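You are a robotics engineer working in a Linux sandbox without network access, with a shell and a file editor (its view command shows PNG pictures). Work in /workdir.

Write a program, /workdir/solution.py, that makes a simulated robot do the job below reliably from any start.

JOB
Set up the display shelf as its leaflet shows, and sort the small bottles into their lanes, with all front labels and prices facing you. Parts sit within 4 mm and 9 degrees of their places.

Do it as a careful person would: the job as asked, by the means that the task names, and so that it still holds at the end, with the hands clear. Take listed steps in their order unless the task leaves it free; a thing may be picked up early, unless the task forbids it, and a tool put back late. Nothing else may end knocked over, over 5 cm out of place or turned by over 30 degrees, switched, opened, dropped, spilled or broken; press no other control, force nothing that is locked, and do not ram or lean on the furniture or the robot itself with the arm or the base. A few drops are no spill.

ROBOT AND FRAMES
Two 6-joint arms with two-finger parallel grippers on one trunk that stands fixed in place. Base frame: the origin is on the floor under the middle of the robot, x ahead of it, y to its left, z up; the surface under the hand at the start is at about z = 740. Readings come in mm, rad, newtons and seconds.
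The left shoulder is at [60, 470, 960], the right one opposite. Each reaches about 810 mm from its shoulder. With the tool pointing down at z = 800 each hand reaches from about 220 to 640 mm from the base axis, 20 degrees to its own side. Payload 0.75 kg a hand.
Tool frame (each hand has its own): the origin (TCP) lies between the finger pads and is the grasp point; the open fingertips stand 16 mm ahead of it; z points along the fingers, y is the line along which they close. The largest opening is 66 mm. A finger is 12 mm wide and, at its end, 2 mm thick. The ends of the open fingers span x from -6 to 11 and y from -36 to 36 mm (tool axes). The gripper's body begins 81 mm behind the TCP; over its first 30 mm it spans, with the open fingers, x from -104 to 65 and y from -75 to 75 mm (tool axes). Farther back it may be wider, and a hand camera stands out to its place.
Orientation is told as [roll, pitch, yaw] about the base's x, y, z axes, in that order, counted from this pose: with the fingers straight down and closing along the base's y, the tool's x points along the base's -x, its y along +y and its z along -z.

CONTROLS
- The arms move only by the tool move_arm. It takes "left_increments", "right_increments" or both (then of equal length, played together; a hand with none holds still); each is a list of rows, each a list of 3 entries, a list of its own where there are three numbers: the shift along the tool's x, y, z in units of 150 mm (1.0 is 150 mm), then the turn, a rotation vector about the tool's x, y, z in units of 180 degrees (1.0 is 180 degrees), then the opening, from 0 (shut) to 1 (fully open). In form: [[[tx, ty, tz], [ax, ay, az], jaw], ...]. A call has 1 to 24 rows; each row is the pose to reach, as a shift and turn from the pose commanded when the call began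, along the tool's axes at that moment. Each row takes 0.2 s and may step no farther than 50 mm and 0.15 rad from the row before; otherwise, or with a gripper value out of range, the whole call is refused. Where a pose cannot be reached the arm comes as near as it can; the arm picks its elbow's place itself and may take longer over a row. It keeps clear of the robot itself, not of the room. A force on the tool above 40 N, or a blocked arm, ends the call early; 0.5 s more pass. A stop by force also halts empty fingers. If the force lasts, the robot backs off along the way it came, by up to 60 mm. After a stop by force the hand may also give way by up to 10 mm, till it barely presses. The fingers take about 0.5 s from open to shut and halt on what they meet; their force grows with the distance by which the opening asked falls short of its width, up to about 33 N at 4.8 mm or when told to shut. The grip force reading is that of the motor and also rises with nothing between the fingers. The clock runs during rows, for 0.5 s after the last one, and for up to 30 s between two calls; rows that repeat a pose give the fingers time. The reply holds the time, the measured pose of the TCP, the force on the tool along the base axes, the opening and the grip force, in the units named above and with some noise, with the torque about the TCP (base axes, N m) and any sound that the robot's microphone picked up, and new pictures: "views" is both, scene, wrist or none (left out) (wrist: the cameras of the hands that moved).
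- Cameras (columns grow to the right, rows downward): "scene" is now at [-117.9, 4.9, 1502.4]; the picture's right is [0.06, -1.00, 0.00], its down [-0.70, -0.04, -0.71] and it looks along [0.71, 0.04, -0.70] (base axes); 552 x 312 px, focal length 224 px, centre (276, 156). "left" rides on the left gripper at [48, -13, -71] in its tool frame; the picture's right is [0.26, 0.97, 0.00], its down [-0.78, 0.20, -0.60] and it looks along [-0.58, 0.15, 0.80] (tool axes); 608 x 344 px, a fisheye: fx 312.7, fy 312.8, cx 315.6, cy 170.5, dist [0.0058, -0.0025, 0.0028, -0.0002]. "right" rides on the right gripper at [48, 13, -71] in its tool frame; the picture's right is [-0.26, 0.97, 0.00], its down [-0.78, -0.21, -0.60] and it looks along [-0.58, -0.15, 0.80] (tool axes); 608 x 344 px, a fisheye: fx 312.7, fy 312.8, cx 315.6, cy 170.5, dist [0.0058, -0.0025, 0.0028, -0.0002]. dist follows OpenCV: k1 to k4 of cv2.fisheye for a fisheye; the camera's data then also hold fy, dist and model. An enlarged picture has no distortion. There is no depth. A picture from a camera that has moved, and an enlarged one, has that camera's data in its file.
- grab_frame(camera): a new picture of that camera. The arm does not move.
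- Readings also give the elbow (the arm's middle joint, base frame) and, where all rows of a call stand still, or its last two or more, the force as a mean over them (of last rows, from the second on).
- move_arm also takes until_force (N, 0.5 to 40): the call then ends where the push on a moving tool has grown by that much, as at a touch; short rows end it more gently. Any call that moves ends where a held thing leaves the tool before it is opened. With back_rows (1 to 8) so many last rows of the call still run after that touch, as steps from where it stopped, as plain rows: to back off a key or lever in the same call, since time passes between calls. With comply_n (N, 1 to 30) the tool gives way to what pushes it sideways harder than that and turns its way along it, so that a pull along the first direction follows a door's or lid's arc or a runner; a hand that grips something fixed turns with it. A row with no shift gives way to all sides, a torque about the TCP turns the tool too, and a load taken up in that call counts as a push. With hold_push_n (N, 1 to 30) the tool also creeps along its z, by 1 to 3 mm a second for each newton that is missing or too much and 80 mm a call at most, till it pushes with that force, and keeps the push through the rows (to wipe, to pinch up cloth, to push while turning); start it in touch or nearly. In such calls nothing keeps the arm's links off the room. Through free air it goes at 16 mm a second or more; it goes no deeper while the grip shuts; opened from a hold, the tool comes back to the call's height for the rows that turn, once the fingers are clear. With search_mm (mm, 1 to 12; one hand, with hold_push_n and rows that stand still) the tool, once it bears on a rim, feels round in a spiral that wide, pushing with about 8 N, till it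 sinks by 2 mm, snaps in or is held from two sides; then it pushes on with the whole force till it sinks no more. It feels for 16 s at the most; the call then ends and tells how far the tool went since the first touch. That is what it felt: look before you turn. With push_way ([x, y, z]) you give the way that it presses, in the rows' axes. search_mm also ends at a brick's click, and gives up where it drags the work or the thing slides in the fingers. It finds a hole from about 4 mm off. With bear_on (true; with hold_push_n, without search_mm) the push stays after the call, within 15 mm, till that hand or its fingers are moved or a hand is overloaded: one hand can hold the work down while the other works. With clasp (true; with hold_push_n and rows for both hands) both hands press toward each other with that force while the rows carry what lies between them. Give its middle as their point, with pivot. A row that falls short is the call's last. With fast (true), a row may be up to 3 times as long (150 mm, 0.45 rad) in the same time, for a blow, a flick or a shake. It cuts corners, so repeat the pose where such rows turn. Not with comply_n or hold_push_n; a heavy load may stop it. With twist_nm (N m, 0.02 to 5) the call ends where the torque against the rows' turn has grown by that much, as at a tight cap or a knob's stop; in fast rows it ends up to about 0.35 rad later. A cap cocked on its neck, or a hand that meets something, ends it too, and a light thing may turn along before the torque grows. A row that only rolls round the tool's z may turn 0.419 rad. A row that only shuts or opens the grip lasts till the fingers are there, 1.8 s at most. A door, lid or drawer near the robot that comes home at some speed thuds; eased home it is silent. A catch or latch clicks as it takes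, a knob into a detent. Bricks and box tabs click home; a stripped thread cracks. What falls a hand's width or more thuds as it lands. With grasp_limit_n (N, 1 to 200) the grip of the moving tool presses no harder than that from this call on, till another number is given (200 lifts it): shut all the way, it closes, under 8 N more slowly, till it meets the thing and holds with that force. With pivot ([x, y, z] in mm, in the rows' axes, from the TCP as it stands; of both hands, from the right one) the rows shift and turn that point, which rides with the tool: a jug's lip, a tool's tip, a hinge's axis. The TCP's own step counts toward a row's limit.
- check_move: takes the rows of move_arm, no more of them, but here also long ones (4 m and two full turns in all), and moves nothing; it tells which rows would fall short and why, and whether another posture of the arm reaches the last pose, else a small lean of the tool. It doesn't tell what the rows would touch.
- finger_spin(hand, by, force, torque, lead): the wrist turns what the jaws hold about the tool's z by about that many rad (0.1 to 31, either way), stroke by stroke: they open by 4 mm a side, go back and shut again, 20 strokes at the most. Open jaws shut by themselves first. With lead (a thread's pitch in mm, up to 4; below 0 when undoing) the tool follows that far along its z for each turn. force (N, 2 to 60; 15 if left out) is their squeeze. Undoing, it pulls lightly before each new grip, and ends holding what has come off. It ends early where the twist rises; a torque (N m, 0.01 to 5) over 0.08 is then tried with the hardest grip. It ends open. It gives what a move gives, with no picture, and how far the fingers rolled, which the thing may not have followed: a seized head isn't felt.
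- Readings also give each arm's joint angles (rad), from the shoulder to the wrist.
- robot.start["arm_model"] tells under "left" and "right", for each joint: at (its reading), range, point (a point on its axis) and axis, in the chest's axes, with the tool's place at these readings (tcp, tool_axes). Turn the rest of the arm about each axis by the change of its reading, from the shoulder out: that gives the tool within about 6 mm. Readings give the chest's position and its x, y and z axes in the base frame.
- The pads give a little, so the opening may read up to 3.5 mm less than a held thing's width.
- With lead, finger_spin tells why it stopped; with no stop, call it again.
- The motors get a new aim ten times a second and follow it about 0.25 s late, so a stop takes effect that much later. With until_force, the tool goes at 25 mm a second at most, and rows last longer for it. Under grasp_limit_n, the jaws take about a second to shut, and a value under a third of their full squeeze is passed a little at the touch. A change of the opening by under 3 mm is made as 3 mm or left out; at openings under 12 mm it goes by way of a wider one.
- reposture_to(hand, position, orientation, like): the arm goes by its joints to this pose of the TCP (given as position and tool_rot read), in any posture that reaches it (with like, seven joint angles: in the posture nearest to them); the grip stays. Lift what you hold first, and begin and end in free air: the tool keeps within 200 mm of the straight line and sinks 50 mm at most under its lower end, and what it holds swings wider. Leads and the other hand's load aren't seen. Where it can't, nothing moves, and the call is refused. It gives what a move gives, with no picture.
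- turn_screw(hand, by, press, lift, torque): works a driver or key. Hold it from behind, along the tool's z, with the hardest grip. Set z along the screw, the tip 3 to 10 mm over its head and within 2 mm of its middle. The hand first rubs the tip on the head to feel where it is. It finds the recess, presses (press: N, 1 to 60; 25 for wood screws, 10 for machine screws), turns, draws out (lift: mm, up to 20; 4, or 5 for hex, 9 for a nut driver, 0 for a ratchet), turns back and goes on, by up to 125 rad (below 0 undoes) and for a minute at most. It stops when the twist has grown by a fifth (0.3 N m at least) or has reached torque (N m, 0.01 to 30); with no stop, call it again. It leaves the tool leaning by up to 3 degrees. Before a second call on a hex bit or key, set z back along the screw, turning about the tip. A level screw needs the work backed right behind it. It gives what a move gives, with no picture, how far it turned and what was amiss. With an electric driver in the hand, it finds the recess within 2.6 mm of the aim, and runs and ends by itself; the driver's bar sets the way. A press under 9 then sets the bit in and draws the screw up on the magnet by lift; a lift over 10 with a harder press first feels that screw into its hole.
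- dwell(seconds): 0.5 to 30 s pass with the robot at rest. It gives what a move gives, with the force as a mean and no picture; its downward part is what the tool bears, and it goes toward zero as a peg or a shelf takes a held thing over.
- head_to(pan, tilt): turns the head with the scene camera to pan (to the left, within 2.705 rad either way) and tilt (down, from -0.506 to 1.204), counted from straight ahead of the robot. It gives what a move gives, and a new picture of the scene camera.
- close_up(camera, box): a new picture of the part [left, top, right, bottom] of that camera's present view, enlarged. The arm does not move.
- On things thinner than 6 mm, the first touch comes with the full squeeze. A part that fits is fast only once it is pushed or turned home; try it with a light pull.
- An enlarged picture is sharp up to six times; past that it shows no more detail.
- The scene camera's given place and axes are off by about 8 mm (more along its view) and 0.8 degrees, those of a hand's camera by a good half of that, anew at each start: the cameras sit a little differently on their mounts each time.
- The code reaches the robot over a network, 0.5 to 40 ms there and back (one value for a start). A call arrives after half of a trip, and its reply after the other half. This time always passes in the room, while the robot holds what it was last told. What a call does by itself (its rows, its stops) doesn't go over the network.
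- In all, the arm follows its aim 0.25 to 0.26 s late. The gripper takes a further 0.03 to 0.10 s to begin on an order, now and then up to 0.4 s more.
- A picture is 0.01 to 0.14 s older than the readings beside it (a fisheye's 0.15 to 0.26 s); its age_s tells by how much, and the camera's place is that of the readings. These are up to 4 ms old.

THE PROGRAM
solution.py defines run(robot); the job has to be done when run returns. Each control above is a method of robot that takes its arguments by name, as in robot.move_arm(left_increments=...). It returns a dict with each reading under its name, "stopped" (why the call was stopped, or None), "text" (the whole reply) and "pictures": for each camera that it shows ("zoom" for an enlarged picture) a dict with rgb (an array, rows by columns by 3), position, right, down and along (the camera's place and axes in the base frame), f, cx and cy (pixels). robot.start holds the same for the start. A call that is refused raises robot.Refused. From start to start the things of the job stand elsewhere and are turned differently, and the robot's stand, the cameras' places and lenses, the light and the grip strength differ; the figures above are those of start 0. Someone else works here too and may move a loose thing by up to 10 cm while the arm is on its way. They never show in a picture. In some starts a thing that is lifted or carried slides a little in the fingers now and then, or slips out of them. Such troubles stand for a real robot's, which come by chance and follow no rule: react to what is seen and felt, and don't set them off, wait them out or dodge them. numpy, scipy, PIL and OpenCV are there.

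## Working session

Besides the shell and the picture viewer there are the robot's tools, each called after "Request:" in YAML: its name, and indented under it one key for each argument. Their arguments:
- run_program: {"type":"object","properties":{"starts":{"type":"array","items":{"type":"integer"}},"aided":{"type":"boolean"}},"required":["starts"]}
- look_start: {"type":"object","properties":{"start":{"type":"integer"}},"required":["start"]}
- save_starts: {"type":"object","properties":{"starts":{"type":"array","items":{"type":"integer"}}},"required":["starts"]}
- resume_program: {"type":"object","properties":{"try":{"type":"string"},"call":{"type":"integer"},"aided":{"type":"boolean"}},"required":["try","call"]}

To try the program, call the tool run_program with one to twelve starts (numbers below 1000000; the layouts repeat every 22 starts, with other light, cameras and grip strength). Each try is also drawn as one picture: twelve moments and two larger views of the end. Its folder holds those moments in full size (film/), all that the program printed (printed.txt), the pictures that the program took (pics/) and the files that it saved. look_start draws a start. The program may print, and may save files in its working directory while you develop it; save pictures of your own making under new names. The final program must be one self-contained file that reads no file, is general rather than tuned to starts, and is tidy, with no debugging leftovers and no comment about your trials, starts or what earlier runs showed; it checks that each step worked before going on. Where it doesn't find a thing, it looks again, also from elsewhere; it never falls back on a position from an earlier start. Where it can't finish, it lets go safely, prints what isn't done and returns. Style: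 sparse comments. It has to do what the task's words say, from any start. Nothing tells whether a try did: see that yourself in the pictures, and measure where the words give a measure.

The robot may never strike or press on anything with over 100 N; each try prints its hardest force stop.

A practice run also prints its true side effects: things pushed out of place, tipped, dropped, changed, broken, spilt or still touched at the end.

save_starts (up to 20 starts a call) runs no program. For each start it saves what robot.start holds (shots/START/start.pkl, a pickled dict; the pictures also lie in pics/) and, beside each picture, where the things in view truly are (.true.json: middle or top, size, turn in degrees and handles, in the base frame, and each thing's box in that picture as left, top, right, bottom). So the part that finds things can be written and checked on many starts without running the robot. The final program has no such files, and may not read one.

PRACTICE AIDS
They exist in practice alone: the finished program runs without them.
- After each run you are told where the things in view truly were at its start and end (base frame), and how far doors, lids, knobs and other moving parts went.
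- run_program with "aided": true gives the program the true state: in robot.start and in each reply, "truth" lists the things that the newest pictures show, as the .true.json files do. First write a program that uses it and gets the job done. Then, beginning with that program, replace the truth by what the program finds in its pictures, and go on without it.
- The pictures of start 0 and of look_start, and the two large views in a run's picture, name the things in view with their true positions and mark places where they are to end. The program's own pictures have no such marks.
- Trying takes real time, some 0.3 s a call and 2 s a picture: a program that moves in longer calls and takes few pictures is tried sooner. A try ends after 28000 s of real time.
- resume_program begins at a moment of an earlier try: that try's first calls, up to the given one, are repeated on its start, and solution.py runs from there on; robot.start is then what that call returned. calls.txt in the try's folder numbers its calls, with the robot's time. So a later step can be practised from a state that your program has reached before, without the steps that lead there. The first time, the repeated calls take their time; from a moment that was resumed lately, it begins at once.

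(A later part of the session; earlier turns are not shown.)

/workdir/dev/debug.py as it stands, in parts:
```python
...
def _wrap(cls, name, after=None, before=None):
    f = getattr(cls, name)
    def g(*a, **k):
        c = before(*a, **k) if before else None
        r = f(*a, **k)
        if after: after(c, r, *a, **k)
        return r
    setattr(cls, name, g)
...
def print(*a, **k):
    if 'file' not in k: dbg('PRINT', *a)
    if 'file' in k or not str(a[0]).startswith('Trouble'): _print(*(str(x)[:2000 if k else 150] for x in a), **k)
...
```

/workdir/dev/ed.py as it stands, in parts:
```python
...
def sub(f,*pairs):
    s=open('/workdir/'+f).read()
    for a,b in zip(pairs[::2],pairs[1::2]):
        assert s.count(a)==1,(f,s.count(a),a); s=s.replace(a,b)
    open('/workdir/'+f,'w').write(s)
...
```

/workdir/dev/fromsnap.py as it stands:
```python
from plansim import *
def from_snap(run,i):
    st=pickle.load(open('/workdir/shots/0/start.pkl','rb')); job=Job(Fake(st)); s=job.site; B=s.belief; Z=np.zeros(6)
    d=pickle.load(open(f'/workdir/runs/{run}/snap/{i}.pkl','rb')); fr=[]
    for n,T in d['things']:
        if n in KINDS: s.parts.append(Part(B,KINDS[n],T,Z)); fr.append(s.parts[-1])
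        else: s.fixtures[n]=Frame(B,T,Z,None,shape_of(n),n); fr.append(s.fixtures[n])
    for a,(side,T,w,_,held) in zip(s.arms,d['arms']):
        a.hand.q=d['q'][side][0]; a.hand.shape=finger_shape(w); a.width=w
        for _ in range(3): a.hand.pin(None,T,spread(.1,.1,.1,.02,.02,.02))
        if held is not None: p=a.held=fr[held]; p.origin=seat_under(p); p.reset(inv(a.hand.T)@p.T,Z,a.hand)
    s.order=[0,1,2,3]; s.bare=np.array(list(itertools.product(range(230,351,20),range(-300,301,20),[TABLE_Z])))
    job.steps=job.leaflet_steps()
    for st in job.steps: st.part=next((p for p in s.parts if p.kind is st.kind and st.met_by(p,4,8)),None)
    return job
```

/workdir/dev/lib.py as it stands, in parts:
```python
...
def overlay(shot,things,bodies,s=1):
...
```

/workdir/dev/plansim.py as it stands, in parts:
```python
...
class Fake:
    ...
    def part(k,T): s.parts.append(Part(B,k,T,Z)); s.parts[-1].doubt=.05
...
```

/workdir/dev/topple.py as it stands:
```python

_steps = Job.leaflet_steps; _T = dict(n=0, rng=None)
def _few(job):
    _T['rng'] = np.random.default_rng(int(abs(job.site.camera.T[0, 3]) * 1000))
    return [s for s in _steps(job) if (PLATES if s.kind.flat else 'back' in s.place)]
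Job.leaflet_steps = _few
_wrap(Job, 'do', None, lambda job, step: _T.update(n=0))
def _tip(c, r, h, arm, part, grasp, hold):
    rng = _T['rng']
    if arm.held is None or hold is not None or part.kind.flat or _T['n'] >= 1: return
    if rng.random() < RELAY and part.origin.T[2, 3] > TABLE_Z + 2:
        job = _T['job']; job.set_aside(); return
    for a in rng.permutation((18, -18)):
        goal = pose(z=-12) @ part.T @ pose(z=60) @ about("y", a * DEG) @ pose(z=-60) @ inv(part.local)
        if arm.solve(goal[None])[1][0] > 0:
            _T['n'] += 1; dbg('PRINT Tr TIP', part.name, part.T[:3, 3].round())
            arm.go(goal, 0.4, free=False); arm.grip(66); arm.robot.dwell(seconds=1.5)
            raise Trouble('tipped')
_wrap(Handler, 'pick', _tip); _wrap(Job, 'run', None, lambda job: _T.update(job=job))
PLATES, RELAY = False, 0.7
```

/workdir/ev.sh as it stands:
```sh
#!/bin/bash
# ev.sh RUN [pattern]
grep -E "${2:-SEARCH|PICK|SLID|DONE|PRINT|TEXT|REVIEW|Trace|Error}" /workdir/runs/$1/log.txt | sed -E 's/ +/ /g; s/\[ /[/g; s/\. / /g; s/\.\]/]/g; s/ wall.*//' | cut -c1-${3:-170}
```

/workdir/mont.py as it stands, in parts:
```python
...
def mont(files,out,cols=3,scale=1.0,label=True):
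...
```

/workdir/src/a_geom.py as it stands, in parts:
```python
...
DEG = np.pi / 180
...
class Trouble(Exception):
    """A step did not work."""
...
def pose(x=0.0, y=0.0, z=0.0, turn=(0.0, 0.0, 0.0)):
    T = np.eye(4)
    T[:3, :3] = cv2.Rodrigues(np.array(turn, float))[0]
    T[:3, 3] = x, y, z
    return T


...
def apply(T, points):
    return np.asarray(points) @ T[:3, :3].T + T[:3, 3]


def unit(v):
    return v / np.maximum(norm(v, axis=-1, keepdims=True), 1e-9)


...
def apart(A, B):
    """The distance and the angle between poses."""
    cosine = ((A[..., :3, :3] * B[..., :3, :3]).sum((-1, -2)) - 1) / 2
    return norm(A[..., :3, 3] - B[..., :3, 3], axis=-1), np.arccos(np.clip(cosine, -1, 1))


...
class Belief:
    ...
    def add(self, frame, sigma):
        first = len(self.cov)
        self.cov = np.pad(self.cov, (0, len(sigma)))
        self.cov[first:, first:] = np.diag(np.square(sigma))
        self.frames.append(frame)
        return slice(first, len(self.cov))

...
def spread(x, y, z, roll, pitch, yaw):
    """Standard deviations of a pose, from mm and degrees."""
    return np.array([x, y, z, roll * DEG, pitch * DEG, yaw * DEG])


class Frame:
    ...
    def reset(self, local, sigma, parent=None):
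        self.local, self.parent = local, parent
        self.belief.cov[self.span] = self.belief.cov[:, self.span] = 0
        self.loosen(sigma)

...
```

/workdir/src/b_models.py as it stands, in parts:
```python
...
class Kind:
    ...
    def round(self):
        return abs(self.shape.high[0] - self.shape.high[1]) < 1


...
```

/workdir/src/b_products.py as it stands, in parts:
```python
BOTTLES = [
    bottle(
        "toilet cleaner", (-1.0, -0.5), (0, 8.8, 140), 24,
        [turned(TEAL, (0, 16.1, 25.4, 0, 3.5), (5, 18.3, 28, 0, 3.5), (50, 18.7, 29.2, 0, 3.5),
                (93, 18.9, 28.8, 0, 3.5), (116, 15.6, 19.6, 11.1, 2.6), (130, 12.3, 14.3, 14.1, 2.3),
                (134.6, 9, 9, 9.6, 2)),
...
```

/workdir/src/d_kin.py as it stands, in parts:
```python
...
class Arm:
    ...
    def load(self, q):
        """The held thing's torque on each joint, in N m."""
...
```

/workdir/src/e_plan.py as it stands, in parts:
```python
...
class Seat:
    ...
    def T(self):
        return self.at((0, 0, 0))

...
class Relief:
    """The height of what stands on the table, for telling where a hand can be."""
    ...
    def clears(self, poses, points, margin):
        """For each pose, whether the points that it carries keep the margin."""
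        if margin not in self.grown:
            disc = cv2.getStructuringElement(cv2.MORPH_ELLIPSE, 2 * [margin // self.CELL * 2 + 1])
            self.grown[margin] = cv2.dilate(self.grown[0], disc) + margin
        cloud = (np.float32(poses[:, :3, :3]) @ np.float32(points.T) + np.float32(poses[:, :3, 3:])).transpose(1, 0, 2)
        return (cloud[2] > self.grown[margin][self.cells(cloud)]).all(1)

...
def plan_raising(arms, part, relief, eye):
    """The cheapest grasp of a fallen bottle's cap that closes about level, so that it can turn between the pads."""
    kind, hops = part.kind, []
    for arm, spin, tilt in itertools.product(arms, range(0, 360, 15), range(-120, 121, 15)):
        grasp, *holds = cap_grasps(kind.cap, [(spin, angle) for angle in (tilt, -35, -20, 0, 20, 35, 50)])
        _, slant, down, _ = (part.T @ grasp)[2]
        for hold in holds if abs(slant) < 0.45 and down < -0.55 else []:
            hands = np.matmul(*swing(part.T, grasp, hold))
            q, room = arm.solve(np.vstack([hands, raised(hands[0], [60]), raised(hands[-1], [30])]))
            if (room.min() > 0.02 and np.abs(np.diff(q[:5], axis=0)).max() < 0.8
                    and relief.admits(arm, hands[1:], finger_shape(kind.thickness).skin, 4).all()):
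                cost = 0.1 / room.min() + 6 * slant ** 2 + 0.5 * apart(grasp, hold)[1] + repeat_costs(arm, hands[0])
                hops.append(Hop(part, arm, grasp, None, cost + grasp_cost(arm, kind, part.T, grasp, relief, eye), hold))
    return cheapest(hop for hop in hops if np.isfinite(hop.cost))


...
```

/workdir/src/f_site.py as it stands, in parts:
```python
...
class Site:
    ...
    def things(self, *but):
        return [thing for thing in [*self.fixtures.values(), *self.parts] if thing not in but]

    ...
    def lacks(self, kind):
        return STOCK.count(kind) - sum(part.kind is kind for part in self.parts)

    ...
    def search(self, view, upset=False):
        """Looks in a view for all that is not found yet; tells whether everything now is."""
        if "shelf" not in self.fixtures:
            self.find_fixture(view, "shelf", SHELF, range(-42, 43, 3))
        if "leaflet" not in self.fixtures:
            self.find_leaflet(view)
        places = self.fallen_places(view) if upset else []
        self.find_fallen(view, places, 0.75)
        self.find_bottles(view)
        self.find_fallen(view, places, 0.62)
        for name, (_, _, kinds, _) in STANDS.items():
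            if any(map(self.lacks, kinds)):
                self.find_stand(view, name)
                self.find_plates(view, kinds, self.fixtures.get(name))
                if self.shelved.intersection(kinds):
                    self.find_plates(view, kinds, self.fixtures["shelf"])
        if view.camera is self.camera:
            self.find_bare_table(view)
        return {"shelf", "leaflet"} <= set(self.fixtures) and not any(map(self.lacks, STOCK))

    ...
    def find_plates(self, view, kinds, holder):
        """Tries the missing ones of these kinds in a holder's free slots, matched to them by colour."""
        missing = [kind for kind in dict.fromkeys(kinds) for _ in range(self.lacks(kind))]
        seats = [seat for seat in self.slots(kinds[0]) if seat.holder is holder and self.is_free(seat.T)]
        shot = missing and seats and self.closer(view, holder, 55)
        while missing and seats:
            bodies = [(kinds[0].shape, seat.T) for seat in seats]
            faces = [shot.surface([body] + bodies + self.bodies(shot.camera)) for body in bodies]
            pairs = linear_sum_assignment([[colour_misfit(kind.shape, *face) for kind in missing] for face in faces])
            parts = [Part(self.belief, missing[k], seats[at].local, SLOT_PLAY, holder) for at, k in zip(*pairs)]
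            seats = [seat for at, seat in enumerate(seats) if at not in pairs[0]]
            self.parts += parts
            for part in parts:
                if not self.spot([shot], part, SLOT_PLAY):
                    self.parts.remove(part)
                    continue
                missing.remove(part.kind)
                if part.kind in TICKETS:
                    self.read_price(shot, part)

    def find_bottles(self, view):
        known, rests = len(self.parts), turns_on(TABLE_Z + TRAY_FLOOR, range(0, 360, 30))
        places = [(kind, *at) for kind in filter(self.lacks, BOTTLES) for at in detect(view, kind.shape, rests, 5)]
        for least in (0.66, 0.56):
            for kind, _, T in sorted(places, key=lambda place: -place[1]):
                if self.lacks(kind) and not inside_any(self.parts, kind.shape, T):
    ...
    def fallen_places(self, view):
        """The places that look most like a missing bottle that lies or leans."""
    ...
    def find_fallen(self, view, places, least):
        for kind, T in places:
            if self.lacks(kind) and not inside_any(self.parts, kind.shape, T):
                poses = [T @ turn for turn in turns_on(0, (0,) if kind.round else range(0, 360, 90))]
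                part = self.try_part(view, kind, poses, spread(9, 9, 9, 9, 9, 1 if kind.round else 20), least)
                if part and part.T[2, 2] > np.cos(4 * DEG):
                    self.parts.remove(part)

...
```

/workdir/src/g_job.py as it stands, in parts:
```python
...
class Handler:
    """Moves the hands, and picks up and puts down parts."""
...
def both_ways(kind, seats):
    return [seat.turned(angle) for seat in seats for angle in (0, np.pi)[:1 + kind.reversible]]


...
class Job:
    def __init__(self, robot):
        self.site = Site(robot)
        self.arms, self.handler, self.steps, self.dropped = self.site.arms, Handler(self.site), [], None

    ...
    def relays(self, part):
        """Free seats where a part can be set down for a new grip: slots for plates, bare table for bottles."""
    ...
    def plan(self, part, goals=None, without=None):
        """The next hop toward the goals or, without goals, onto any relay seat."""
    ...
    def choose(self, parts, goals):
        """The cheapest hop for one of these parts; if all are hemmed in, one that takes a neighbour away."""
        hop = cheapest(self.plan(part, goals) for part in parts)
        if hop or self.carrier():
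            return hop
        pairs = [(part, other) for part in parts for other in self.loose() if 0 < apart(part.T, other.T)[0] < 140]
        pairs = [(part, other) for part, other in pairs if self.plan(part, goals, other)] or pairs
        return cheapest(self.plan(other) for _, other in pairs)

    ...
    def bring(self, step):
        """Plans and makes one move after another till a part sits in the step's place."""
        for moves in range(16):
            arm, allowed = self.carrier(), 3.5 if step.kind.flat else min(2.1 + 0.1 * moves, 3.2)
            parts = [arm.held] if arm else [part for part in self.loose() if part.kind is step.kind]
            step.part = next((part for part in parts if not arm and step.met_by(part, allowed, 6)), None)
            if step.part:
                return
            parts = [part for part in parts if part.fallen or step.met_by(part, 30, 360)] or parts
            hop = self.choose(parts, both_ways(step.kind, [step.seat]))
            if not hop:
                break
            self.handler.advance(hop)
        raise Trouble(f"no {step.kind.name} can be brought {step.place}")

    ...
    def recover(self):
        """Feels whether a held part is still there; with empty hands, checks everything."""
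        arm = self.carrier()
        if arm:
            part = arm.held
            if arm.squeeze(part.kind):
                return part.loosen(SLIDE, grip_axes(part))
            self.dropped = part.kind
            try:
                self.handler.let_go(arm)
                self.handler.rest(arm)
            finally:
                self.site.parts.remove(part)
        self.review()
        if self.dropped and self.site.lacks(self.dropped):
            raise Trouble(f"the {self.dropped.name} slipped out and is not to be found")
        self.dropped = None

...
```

Request:
run_program:
  starts: [3,14,0,5]
  aided: true

```text
start 3: the program ran to its end; ended at 1865 s after 1290 calls; force stops 2, the hardest at 40 N; side effects: none; picture: runs/025_start3/film.png
truly, at the start (base frame, mm): lane divider middle [336.0, 259.0, 775.0], turned -92.0 degrees; lane divider middle [370.0, 258.0, 775.0], turned -92.0 degrees; lane divider middle [404.0, 256.0, 775.0], turned -92.0 degrees; front guard middle [637.0, -8.0, 768.0], turned -93.0 degrees; toilet cleaner ticket middle [349.0, -389.0, 771.0], turned -105.0 degrees; bathroom cleaner ticket middle [328.0, -284.0, 771.0], turned -105.0 degrees; bleach ticket middle [303.0, -377.0, 771.0], turned -105.0 degrees; floor cleaner ticket middle [374.0, -297.0, 771.0], turned -105.0 degrees; small bleach bottle middle [520.0, 421.0, 837.0], turned 53.0 degrees; small toilet cleaner bottle middle [523.0, 335.0, 829.0], turned -79.0 degrees; small floor cleaner bottle middle [527.0, 245.0, 829.0], turned 85.0 degrees; small bathroom cleaner bottle middle [598.0, 425.0, 829.0], turned -101.0 degrees; small toilet cleaner bottle middle [602.0, 336.0, 829.0], turned 108.0 degrees; small bleach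 bottle middle [605.0, 249.0, 837.0], turned -157.0 degrees; small bathroom cleaner bottle middle [532.0, -282.0, 829.0], turned 96.0 degrees; small floor cleaner bottle middle [532.0, -370.0, 829.0], turned -100.0 degrees
truly, at the end (base frame, mm): lane divider middle [337.0, 259.0, 775.0], turned -92.0 degrees; lane divider middle [371.0, 257.0, 775.0], turned -92.0 degrees; lane divider middle [504.0, 200.0, 795.0], turned -90.0 degrees; front guard middle [637.0, -8.0, 768.0], turned -93.0 degrees; toilet cleaner ticket middle [349.0, -389.0, 771.0], turned -105.0 degrees; bathroom cleaner ticket middle [328.0, -284.0, 771.0], turned -105.0 degrees; bleach ticket middle [303.0, -377.0, 771.0], turned -105.0 degrees; floor cleaner ticket middle [374.0, -297.0, 771.0], turned -105.0 degrees; small bleach bottle middle [294.0, 5.0, 833.0], turned -119.0 degrees; small toilet cleaner bottle middle [573.0, 354.0, 766.0], turned -63.0 degrees; small floor cleaner bottle middle [291.0, 105.0, 826.0], turned 151.0 degrees; small bathroom cleaner bottle middle [422.0, 83.0, 787.0], turned -108.0 degrees; small toilet cleaner bottle middle [704.0, 362.0, 767.0], turned 111.0 degrees; small bleach bottle middle [297.0, -157.0, 833.0], turned -110.0 degrees; small bathroom cleaner bottle middle [532.0, -282.0, 829.0], turned 96.0 degrees; small floor cleaner bottle middle [532.0, -370.0, 829.0], turned -100.0 degrees
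Stopped: the toilet cleaner does not get in the back of lane 1.
Stopped: the divider is not seen in the fingers.
Not done: the toilet cleaner in the back of lane 1, the bathroom cleaner in the back of lane 2, the bleach in the back of lane 3, the floor cleaner in

start 14: the program ran to its end; ended at 670 s after 479 calls; force stops 0; side effects: none; picture: runs/025_start14/film.png
truly, at the start (base frame, mm): lane divider middle [351.0, 356.0, 775.0], turned -81.0 degrees; lane divider middle [384.0, 362.0, 775.0], turned -81.0 degrees; lane divider middle [418.0, 367.0, 775.0], turned -81.0 degrees; front guard middle [640.0, 60.0, 768.0], turned -86.0 degrees; toilet cleaner ticket middle [425.0, -313.0, 771.0], turned -108.0 degrees; bathroom cleaner ticket middle [410.0, -207.0, 771.0], turned -108.0 degrees; bleach ticket middle [379.0, -298.0, 771.0], turned -108.0 degrees; floor cleaner ticket middle [455.0, -222.0, 771.0], turned -108.0 degrees; small bleach bottle middle [523.0, 494.0, 837.0], turned 61.0 degrees; small toilet cleaner bottle middle [540.0, 409.0, 829.0], turned -71.0 degrees; small floor cleaner bottle middle [558.0, 321.0, 829.0], turned 93.0 degrees; small bathroom cleaner bottle middle [599.0, 509.0, 829.0], turned -93.0 degrees; small toilet cleaner bottle middle [617.0, 422.0, 829.0], turned 116.0 degrees; small bleach bottle middle [634.0, 337.0, 837.0], turned -149.0 degrees; small bathroom cleaner bottle middle [555.0, -188.0, 829.0], turned 97.0 degrees; small floor cleaner bottle middle [557.0, -275.0, 829.0], turned -99.0 degrees
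truly, at the end (base frame, mm): lane divider middle [351.0, 356.0, 775.0], turned -81.0 degrees; lane divider middle [384.0, 362.0, 775.0], turned -81.0 degrees; lane divider middle [418.0, 367.0, 775.0], turned -81.0 degrees; front guard middle [640.0, 60.0, 768.0], turned -86.0 degrees; toilet cleaner ticket middle [425.0, -313.0, 771.0], turned -108.0 degrees; bathroom cleaner ticket middle [410.0, -207.0, 771.0], turned -108.0 degrees; bleach ticket middle [379.0, -298.0, 771.0], turned -108.0 degrees; floor cleaner ticket middle [455.0, -222.0, 771.0], turned -108.0 degrees; small bleach bottle middle [544.0, 25.0, 849.0], turned -89.0 degrees; small toilet cleaner bottle middle [545.0, 183.0, 841.0], turned -88.0 degrees; small floor cleaner bottle middle [558.0, 321.0, 829.0], turned 93.0 degrees; small bathroom cleaner bottle middle [544.0, 102.0, 841.0], turned -91.0 degrees; small toilet cleaner bottle middle [617.0, 422.0, 829.0], turned 116.0 degrees; small bleach bottle middle [634.0, 337.0, 837.0], turned -149.0 degrees; small bathroom cleaner bottle middle [555.0, -188.0, 829.0], turned 97.0 degrees; small floor cleaner bottle middle [544.0, -52.0, 842.0], turned -90.0 degrees
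The display is set up.

start 0: the program ran to its end; ended at 212 s after 145 calls; force stops 0; side effects: none; picture: runs/025_start0/film.png
truly, at the start (base frame, mm): lane divider middle [298.0, 275.0, 775.0], turned -107.0 degrees; lane divider middle [330.0, 265.0, 775.0], turned -107.0 degrees; lane divider middle [363.0, 255.0, 775.0], turned -107.0 degrees; front guard middle [679.0, 77.0, 768.0], turned -88.0 degrees; toilet cleaner ticket middle [436.0, -293.0, 771.0], turned -96.0 degrees; bathroom cleaner ticket middle [399.0, -193.0, 771.0], turned -96.0 degrees; bleach ticket middle [389.0, -288.0, 771.0], turned -96.0 degrees; floor cleaner ticket middle [447.0, -198.0, 771.0], turned -96.0 degrees; small bleach bottle middle [573.0, 516.0, 837.0], turned 53.0 degrees; small toilet cleaner bottle middle [577.0, 429.0, 829.0], turned -79.0 degrees; small floor cleaner bottle middle [582.0, 340.0, 829.0], turned 85.0 degrees; small bathroom cleaner bottle middle [651.0, 520.0, 829.0], turned -101.0 degrees; small toilet cleaner bottle middle [656.0, 431.0, 829.0], turned 108.0 degrees; small bleach bottle middle [660.0, 344.0, 837.0], turned -157.0 degrees; small bathroom cleaner bottle middle [567.0, -182.0, 829.0], turned 95.0 degrees; small floor cleaner bottle middle [565.0, -270.0, 829.0], turned -101.0 degrees
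truly, at the end (base frame, mm): lane divider middle [298.0, 275.0, 775.0], turned -107.0 degrees; lane divider middle [330.0, 265.0, 775.0], turned -107.0 degrees; lane divider middle [363.0, 255.0, 775.0], turned -107.0 degrees; front guard middle [679.0, 77.0, 768.0], turned -88.0 degrees; toilet cleaner ticket middle [436.0, -293.0, 771.0], turned -96.0 degrees; bathroom cleaner ticket middle [399.0, -193.0, 771.0], turned -96.0 degrees; bleach ticket middle [389.0, -288.0, 771.0], turned -96.0 degrees; floor cleaner ticket middle [447.0, -198.0, 771.0], turned -96.0 degrees; small bleach bottle middle [573.0, 516.0, 837.0], turned 53.0 degrees; small toilet cleaner bottle middle [325.0, 34.0, 760.0], turned -147.0 degrees; small floor cleaner bottle middle [582.0, 340.0, 829.0], turned 85.0 degrees; small bathroom cleaner bottle middle [651.0, 520.0, 829.0], turned -101.0 degrees; small toilet cleaner bottle middle [656.0, 431.0, 829.0], turned 108.0 degrees; small bleach bottle middle [660.0, 344.0, 837.0], turned -157.0 degrees; small bathroom cleaner bottle middle [567.0, -182.0, 829.0], turned 95.0 degrees; small floor cleaner bottle middle [565.0, -270.0, 829.0], turned -101.0 degrees
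Stopped: the toilet cleaner does not get in the back of lane 1.
Not done: the toilet cleaner in the back of lane 1, the bathroom cleaner in the back of lane 2, the bleach in the back of lane 3, the floor cleaner in

start 5: the program ran to its end; ended at 787 s after 561 calls; force stops 2, the hardest at 44 N; side effects: none; picture: runs/025_start5/film.png
truly, at the start (base frame, mm): lane divider middle [262.0, 341.0, 775.0], turned -87.0 degrees; lane divider middle [296.0, 342.0, 775.0], turned -87.0 degrees; lane divider middle [330.0, 344.0, 775.0], turned -87.0 degrees; front guard middle [643.0, 139.0, 768.0], turned -95.0 degrees; toilet cleaner ticket middle [396.0, -203.0, 771.0], turned -57.0 degrees; bathroom cleaner ticket middle [304.0, -148.0, 771.0], turned -57.0 degrees; bleach ticket middle [356.0, -229.0, 771.0], turned -57.0 degrees; floor cleaner ticket middle [345.0, -122.0, 771.0], turned -57.0 degrees; small bleach bottle middle [542.0, 573.0, 837.0], turned 42.0 degrees; small toilet cleaner bottle middle [529.0, 487.0, 829.0], turned -90.0 degrees; small floor cleaner bottle middle [517.0, 399.0, 829.0], turned 74.0 degrees; small bathroom cleaner bottle middle [619.0, 562.0, 829.0], turned -112.0 degrees; small toilet cleaner bottle middle [607.0, 474.0, 829.0], turned 97.0 degrees; small bleach bottle middle [594.0, 388.0, 837.0], turned -168.0 degrees; small bathroom cleaner bottle middle [527.0, -129.0, 829.0], turned 98.0 degrees; small floor cleaner bottle middle [530.0, -217.0, 829.0], turned -98.0 degrees
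truly, at the end (base frame, mm): lane divider middle [262.0, 341.0, 775.0], turned -87.0 degrees; lane divider middle [296.0, 342.0, 775.0], turned -87.0 degrees; lane divider middle [330.0, 344.0, 775.0], turned -87.0 degrees; front guard middle [646.0, 139.0, 768.0], turned -95.0 degrees; toilet cleaner ticket middle [396.0, -203.0, 771.0], turned -57.0 degrees; bathroom cleaner ticket middle [304.0, -148.0, 771.0], turned -57.0 degrees; bleach ticket middle [356.0, -229.0, 771.0], turned -57.0 degrees; floor cleaner ticket middle [345.0, -122.0, 771.0], turned -57.0 degrees; small bleach bottle middle [270.0, -252.0, 833.0], turned -149.0 degrees; small toilet cleaner bottle middle [582.0, 508.0, 766.0], turned -74.0 degrees; small floor cleaner bottle middle [600.0, 237.0, 809.0], turned -92.0 degrees; small bathroom cleaner bottle middle [621.0, 569.0, 829.0], turned -113.0 degrees; small toilet cleaner bottle middle [701.0, 463.0, 768.0], turned 89.0 degrees; small bleach bottle middle [290.0, 90.0, 833.0], turned 151.0 degrees; small bathroom cleaner bottle middle [527.0, -129.0, 829.0], turned 98.0 degrees; small floor cleaner bottle middle [530.0, -217.0, 829.0], turned -98.0 degrees
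Stopped: the toilet cleaner does not get in the back of lane 1.
Not done: the toilet cleaner in the back of lane 1, the bathroom cleaner in the back of lane 2, the bleach in the back of lane 3, the floor cleaner in
```

```bash
cd /workdir; rm -rf runs/02[345]*/pics; for s in 14 0 5 3; do echo == $s; ./ev.sh 025_start$s "PICK|PRINT|Trace|Error|DONE" 140 | sed -E 's/ x \[[^]]*\]//; s/ cleaner//; s/est-true.*//; s/PRINT //' | head -$((s==14?26:22)) | cut -c1-120; done
```

```text
== 14
[63 94] PICK left toilet [537 416 744 -0 -0 17] tool z [0.1, -0.33, -0.94] at [0 15 145] room 0.43
[91 135] DONE toilet [1.6 -2 0.1 -0 -0 0.2] 
[91 135] PICK left toilet [292 158 740 -0 -0 0] tool z [0.0, -0.34, -0.94] at [0 15 145] room 0.40
[99 145] Tr TIP toilet [292 156 771]
[102 152] Trouble: tipped.
[117 164] PICK FALLEN left toilet [279 158 746 -3 73 -4] tool z [0.03, -0.08, -1.0] at [-6 9 145] room 0.45
[121 193] PICK FALLEN left toilet [271 155 761 -5 75 -5] tool z [-0.0, -0.12, -0.99] at [-6 9 145] room 0.46
[162 239] DONE toilet [1.8 0.3 -0 -0 -0 0.1] 
[162 239] PICK left bathroom [596 517 744 0 -0 -4] tool z [0.11, -0.56, -0.82] at [-2 7 162] room 0.23
[193 279] DONE bathroom [1.2 -0.1 -0 -0 0.1 1.3] 
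[193 279] PICK left bathroom [291 -1 740 -0 0 -29] tool z [-0.14, -0.56, -0.82] at [-2 7 162] room 0.46
[203 291] Tr TIP bathroom [290 -2 768]
[206 297] Trouble: tipped.
[209 301] Trouble: the left arm stopped: stopped in row 4 (left hand): the held thing left the tool; the commanded pose 
[235 311] PICK left bathroom [291 -7 740 -0 0 -27] tool z [-0.13, -0.6, -0.79] at [-0 1 166] room 0.46
[270 371] DONE bathroom [0.6 -0.6 0 0 0.1 0.8] 
[270 371] PICK left bleach [520 501 744 0 -0 152] tool z [-0.2, 0.69, -0.69] at [-2 2 181] room 0.29
[308 427] DONE bleach [2 -1.6 0.3 -0 0.1 1.9] 
[308 427] PICK left bleach [290 37 740 -0 0 -58] tool z [-0.14, -0.6, -0.79] at [-1 1 182] room 0.51
[318 442] Tr TIP bleach [288 36 770]
[321 449] Trouble: tipped.
[336 460] PICK FALLEN right bleach [205 7 763 88 13 9] tool z [-0.38, 0.62, -0.69] at [2 7 176] room 0.35
[340 485] PICK FALLEN right bleach [205 7 764 90 2 21] tool z [-0.38, 0.63, -0.68] at [1 2 181] room 0.35
[345 495] PICK FALLEN right bleach [205 7 764 -13 119 -119] tool z [-0.28, 0.19, -0.94] at [-2 -7 172] room 0.42
[381 548] DONE bleach [-0.6 0.2 0.3 -0.1 0.1 0.4] 
[381 548] PICK left bleach [290 1 740 -0 0 -60] tool z [-0.16, -0.6, -0.79] at [-1 1 182] room 0.45
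== 0
[63 95] PICK left toilet [585 425 744 -0 -0 8] tool z [0.13, -0.32, -0.94] at [-1 14 145] room 0.37
[92 143] DONE toilet [1 -0.2 0.5 -0 -0 3.3] 
[92 143] PICK left toilet [290 99 740 -0 -0 -57] tool z [-0.41, -0.46, -0.79] at [-0 10 148] room 0.52
[103 163] Tr TIP toilet [289 100 771]
[106 170] Trouble: tipped.
[121 181] Trouble: no toilet can be brought in the back of lane 1.
[125 181] Trouble: no toilet can be brought in the back of lane 1.
[129 181] Trouble: no toilet can be brought in the back of lane 1.
[133 181] Trouble: no toilet can be brought in the back of lane 1.
[137 181] Trouble: no toilet can be brought in the back of lane 1.
[141 181] Trouble: no toilet can be brought in the back of lane 1.
[145 181] Trouble: no toilet can be brought in the back of lane 1.
[145 181] Stopped: the toilet does not get in the back of lane 1.
[145 181] Not done: the toilet in the back of lane 1, the bathroom cleaner in the back of lane 2, the bleach in the back
== 5
[64 96] PICK left toilet [527 497 744 0 -0 -4] tool z [-0.02, -0.34, -0.94] at [0 15 145] room 0.37
[77 119] Tr TIP toilet [528 498 775]
[80 127] Trouble: tipped.
[99 138] PICK right toilet [534 -296 744 -0 -0 170] tool z [-0.02, 0.26, -0.97] at [0 7 148] room 0.35
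[133 208] DONE toilet [-1 -1.5 0 -0 -0.1 0.4]
[133 208] PICK FALLEN right toilet [635 -353 755 43 -69 -109] tool z [0.08, 0.35, -0.93] at [2 16 138] room 0.
[138 219] Trouble: the toilet is not where it was.
[176 256] PICK left floor [514 409 744 0 -0 167] tool z [-0.06, -0.25, -0.97] at [0 5 169] room 0.39
[197 297] DONE floor [-2.1 -1.1 -0.1 0 -0 0.7] 
[197 297] PICK left floor [516 409 744 0 0 167] tool z [0.07, -0.25, -0.97] at [-1 5 169] room 0.44
[222 330] DONE floor [-0.9 0.4 -0 -0 0 0.3] 
[222 330] PICK left floor [517 409 744 -0 -0 167] tool z [0.01, -0.34, -0.94] at [1 -2 166] room 0.42
[245 364] DONE floor [-1.4 -0.9 0.1 -0 -0 0.7] 
[245 364] PICK left floor [519 410 744 -0 -0 168] tool z [0.0, 0.0, -1.0] at [2 7 168] room 0.40
[307 440] DONE floor [-0.2 -0.6 -0.1 -0 -0 0.1] 
[307 440] PICK left bleach [592 398 744 -0 0 -77] tool z [0.25, -0.08, -0.97] at [1 1 182] room 0.34
[330 470] DONE bleach [-0.4 2 -0 -0 -0 0.3] 
[330 470] PICK left bleach [594 399 744 -0 0 -77] tool z [0.16, -0.3, -0.94] at [-6 -1 179] room 0.31
[354 517] Trouble: the left arm stopped: stopped in row 11 (left hand): the force on the tool passed its limit at 42 N (
[379 547] Trouble: the left arm stopped: stopped in row 6 (left hand): the force on the tool passed its limit at 44 N (t
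[405 580] DONE bleach [0.5 -0.3 0.3 0 0 0.2] 
[405 580] PICK left bleach [539 583 744 -0 -0 131] tool z [0.58, -0.66, -0.47] at [4 -0 180] room 0.50
== 3
[63 94] PICK left toilet [518 329 744 -0 -0 8] tool z [0.13, -0.32, -0.94] at [-1 14 145] room 0.47
[73 113] Tr TIP toilet [524 330 778]
[76 120] Trouble: tipped.
[118 170] PICK left floor [522 240 744 0 -0 173] tool z [0.21, -0.16, -0.97] at [-1 5 169] room 0.38
[148 227] DONE floor [1.5 -2.2 -0.1 -0 0 0.9] 
[148 227] PICK left bleach [515 416 744 0 -0 143] tool z [0.13, -0.32, -0.94] at [5 -3 179] room 0.46
[171 259] DONE bleach [-1.8 -0.9 0 0 -0.1 1.3] 
[171 259] PICK left bleach [517 416 744 0 0 144] tool z [0.04, -0.26, -0.97] at [-1 1 182] room 0.41
[196 297] DONE bleach [-1.1 -0.1 -0 0 0 1.5] 
[196 297] PICK left bleach [517 415 744 0 0 144] tool z [-0.15, -0.21, -0.97] at [0 2 182] room 0.32
[221 330] DONE bleach [-1.7 -1 0.2 -0.1 0 -0.6] 
[221 330] PICK left bleach [519 415 744 0 0 143] tool z [0.21, -0.16, -0.97] at [-2 0 182] room 0.47
[246 364] DONE bleach [0.4 -0.6 0 0 -0 -1.3] 
[246 364] PICK left bleach [519 416 744 0 0 143] tool z [-0.21, 0.15, -0.97] at [2 0 182] room 0.27
[270 401] DONE bleach [-1.1 -0.3 -0.1 0 -0 -0.4] 
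[270 401] PICK left bleach [521 415 744 0 0 143] tool z [0.15, 0.21, -0.97] at [-0 -2 182] room 0.43
[302 449] DONE bleach [-0.1 -0.5 0.2 -0 0 0.7] 
[302 449] PICK left bleach [601 244 744 -0 0 -117] tool z [0.17, -0.55, -0.82] at [-5 -5 178] room 0.28
[309 468] PICK left bathroom [593 421 744 -0 -0 -13] tool z [0.31, -0.49, -0.82] at [-5 5 162] room 0.39
[320 486] Trouble: no toilet can be brought in the back of lane 1.
[333 498] DONE bathroom [1.1 -0.1 -0 -0 0 0.5] 
[333 498] PICK left bathroom [595 421 744 0 -0 -11] tool z [0.04, -0.57, -0.82] at [-2 7 162] room 0.23
```

```bash
cd /workdir/dev; for s in 0 3 5; do ls ../runs/025_start$s/snap | grep -E '^10[0-9]{3}\.png' | head -3 | tr '\n' ' '; done; echo; python3 - <<'EOF'
from fromsnap import *
ims=[]
for s_ in (0,3,5):
    run='025_start%d'%s_; i=sorted(int(f[:-4]) for f in os.listdir(f'/workdir/runs/{run}/snap') if f.endswith('png') and int(f[:-4])>10020)[0]
    v,d=load(run,i); ims.append(overlay(v,d['th'],[(t.shape,t.T) for t in d['th']]+d['rob'])[110:560,170:800])
mont(ims,'/workdir/m.png',3)
job=from_snap('025_start0',124); p=[p for p in job.site.parts if p.fallen][0]; print(p.T, apply(p.T,p.kind.cap))
EOF
```

```text
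10011.png 10120.png 10011.png 10091.png 10795.png 10011.png 10095.png 10150.png 
[[ -0.01   0.83   0.56 293.25]
 [  0.01   0.56  -0.83 101.27]
 [ -1.    -0.    -0.01 745.98]
 [  0.     0.     0.     1.  ]] [378.59 -10.05 744.85]
```

View /workdir/m.png

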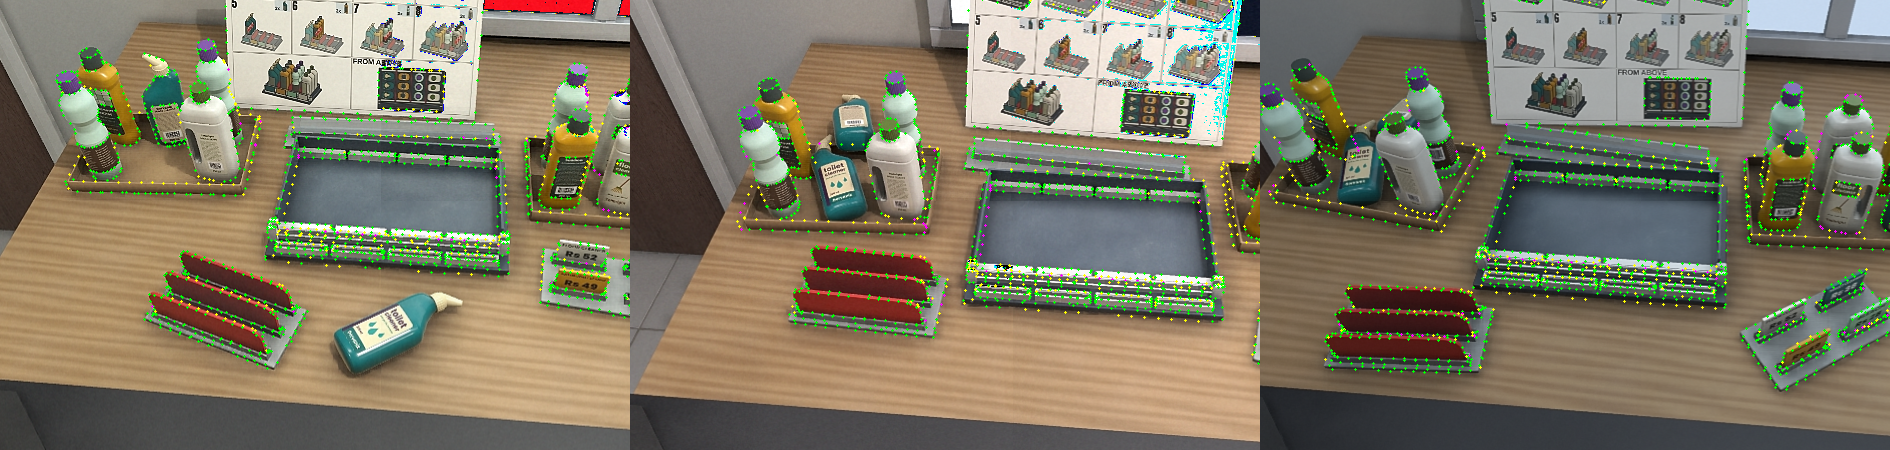

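```bash
cd /workdir/dev; python3 - <<'EOF'
from ed import *
sub('src/f_site.py','''                    self.parts.remove(part)

    def floor_at''','''                    self.parts.remove(part)
                elif part:
                    self.ground(part, view.camera.T[:3, 3])

    def ground(self, part, eye):
        """Shifts an estimate along the line of sight till it rests on what is under it."""
        poses = np.array([pose(*unit(eye - part.T[:3, 3]) * step) @ part.T for step in range(-10, 26)])
        clear = Relief(self.fixtures.values()).clears(poses, part.shape.skin, 0)
        part.reset(poses[clear.argmax()] if clear.any() else part.T, spread(0.5, 0.5, 0.5, 0.5, 0.5, 2))

    def floor_at''')
sub('src/e_plan.py','range(-120, 121, 15)','range(-135, 136, 15)')
sub('src/g_job.py','''            hop = self.choose(parts, both_ways(step.kind, [step.seat]))
''','''            goals = both_ways(step.kind, [step.seat])
            if arm and arm.held.kind is not step.kind:
                goals = [seat for seat in self.relays(arm.held) if apart(seat.T, arm.held.origin.T)[0] > 60]
            hop = self.choose(parts, goals)
''','''other.T)[0] < 140]''','''other.T)[0] < 180]''',
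'''Handler(self.site), [], None''','''Handler(self.site), [], set()''','''            self.dropped = part.kind''','''            self.dropped.add(part.kind)''',
'''        if self.dropped and self.site.lacks(self.dropped):
            raise Trouble(f"the {self.dropped.name} slipped out and is not to be found")
        self.dropped = None''','''        for kind in filter(self.site.lacks, self.dropped):
            raise Trouble(f"the {kind.name} slipped out and is not to be found")''')
EOF
cat > fall2.py <<'EOF'
from fromsnap import *
_f=lib.fit; _m=lib.colour_misfit; L=[]; S={}
def fit(shot,things,bodies,least):
    S['r']=r=_f(shot,things,bodies,least); S['p']=things[0]; return r
def cm(*a):
    m=_m(*a); p=S['p']; L.append('%s%s/%d s%d m%d n%d'%(p.name[:2],apply(p.T,(0,0,84)).astype(int),np.arccos(min(1,p.T[2,2]))/DEG,S['r']*100,m*100,len(a[1]))); return m
lib.fit=fit; lib.colour_misfit=cm
for a in sys.argv[1:]:
    run,i=a.split(':'); i=int(i)
    job=from_snap(run,i); s=job.site
    if i<10000: s.parts=[p for p in s.parts if not(p.kind is BOTTLES[0] and p.T[2,3]<750)]
    v,d=load(run,i,s.belief); L.clear()
    n=len(s.parts); pl=s.fallen_places(v); s.find_fallen(v,pl,.75); L.append('|'); s.find_bottles(v); L.append('|'); s.find_fallen(v,pl,.62)
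    print(a,*L,sep='; ')
    for p in s.parts[n:]:
        h=job.plan(p); print('   ->',apply(p.T,(0,0,85)).round(),p.fallen,h and (h.arm.side,round(h.cost,1)),flush=True)
EOF
(python3 fall2.py 025_start0:10120 025_start3:10091 025_start5:10095 025_start5:10150 > /tmp/a.txt 2>&1 & python3 fall2.py 023_start223:558 023_start223:681 023_start223:745 019_start168:10514 > /tmp/b.txt 2>&1; wait); cat /tmp/a.txt /tmp/b.txt
```

```text
025_start0:10120; to[337  31 749]/90 s85 m84 n3253; |; |
   -> [333.  29. 760.] True ('right', np.float64(2.3))
025_start3:10091; to[575 353 759]/88 s81 m79 n3291; |; |; to[527 318 802]/45 s64 m151 n5057
   -> [576. 354. 759.] True None
   -> [527. 318. 804.] True ('left', np.float64(2.4))
025_start5:10095; to[586 524 759]/88 s78 m77 n3517; |; |; to[535 477 827]/31 s63 m111 n2561
   -> [588. 525. 760.] True None
   -> [534. 476. 830.] True ('left', np.float64(1.9))
025_start5:10150; |; |; to[591 501 809]/45 s64 m125 n2959
   -> [580. 493. 821.] True None
023_start223:558; |; |
023_start223:681; |; |
023_start223:745; |; to[ 665 -460  827]/0 s58 m30 n388; to[ 668 -461  824]/0 s51 m30 n381; |
   -> [ 668. -461.  825.] False None
019_start168:10514; to[224   9 809]/47 s85 m82 n4381; |; |
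   -> [224.   9. 810.] True ('right', np.float64(2.1))
```

```bash
cd /workdir/dev; python3 - <<'EOF'
from ed import *
sub('src/f_site.py','places, 0.62)','places, 0.68)')
sub('dev/topple.py','PLATES, RELAY','''def _cap(job, step):
    if _S['n'] > 700 and not PLATES: raise RuntimeError('cap')
_wrap(Job, 'bring', None, _cap)
PLATES, RELAY''')
EOF
cd ..; ./build.sh dev/debug.py dev/topple.py; ./ev.sh 025_start14 "PICK|PRINT|DONE|SLID" 140 | tail -12 | cut -c1-110; ./last.sh 025_start14 121 140 130
```

```text
2162 solution.py
[345 495] PICK FALLEN right bleach [205 7 764 -13 119 -119] tool z [-0.28, 0.19, -0.94] x [0.18, -0.95, -0.24]
[362 526] SLID [-5 -18.6 1.5 -5 1.2 -2.1]
[381 548] DONE bleach [-0.6 0.2 0.3 -0.1 0.1 0.4] est-true [-1.9 7.6 0.3] yaw 0 tilt 0/0
[381 548] PICK left bleach [290 1 740 -0 0 -60] tool z [-0.16, -0.6, -0.79] x [0.2, 0.76, -0.62] at [-1 1 182]
[416 596] SLID [-2.7 3 0.1 1 0.9 0 ]
[421 602] DONE bleach [0.9 -0.5 -0.1 0 0 -2.1] est-true [-2.8 8.1 0.4] yaw -3 tilt 0/0
[421 602] PICK right floor cleaner [554 -268 744 -0 0 -10] tool z [0.3, 0.65, -0.7] x [-0.3, -0.63, -0.72] at 
[433 622] PRINT Tr TIP floor cleaner [552 -266 770]
[436 628] PRINT Trouble: tipped.
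[440 631] SLID [-2.9 -3.1 -15.2 -0.8 0.8 -0.2]
[472 662] DONE floor cleaner [1.7 0.5 -0.1 0 0 -1 ] est-true [-2.3 8.4 -0 ] yaw -1 tilt 0/0
[479 669] PRINT The display is set up.
121 s.76 l.55 s.76 l.69 e [-3 7.3 -.5] yaw -5 tilt 75/73
121 PICK FALLEN left toilet [271 155 761 -5 75 -5] tool z [-.0, -.12, -.99] x [-1.0, .01, .0] at [-6 9 145] room .46
122 go left [415 169 856] err [.1 -.1 -4.4] [.5 .4 .2] w 48.5 
123 go left [410 168 854] err [-.7 .5 -3] [.4 0 -.1] w 48.5 
124 go left [410 168 839] err [.3 .8 1.3] [-.1 -.3 -.2] w 48.5 
126 s.73 l.77 s.74 l.77 e [-4.2 6.9 1.2] yaw -5 tilt 75/73
127 go left [410 168 802] err [.9 1 .7] [.2 -.1 -.1] w 48.5 
128 grip left 18 21.8 25.7 shift [.4 -.1 .5 .2 .1 .2]
129 grip left 18 22.6 9.0 shift [-.1 0 .1 0 0 -.1]
130 go left [390 168 847] err [.7 -2.2 -.1] [-.3 .3 .2] w 22.3 F[7.0, -7.2, -5.7]
131 go left [357 167 884] err [.2 -1.2 .3] [-.4 .2 0] w 22.3 F[5.5, -8.4, -4.8]
132 go left [315 167 908] err [.8 -.4 1.8] [-.6 .1 .7] w 22.3 F[4.4, -8.2, -6.0]
133 go left [268 166 918] err [.5 .7 1.4] [-.5 .2 .6] w 22.3 F[.7, -1.8, .6]
134 grip left 18 22.1 25.6 shift [.3 .3 .1 -.1 -.1 .4]
135 go left [269 167 949] err [.2 -.4 2.4] [-.4 0 .1] w 22.1 F[1.1, -.5, -8.5]
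137 s.82 l.69 s.82 l.69 e [-3.8 6.7 -.1] yaw -5 tilt 6/6
137 SLID [-12.8 -3.3 .8 -1.4 5.6 7.2]
137 CARRY left toilet [540 189 757 0 0 0]
138 go left [511 187 979] err [-.6 -.9 2.4] [-.5 -.1 -.1] w 22.1 
140 s.85 l.72 s.85 l.72 e [-3.2 7.6 -1] yaw -4 tilt 0/0
140 put
```

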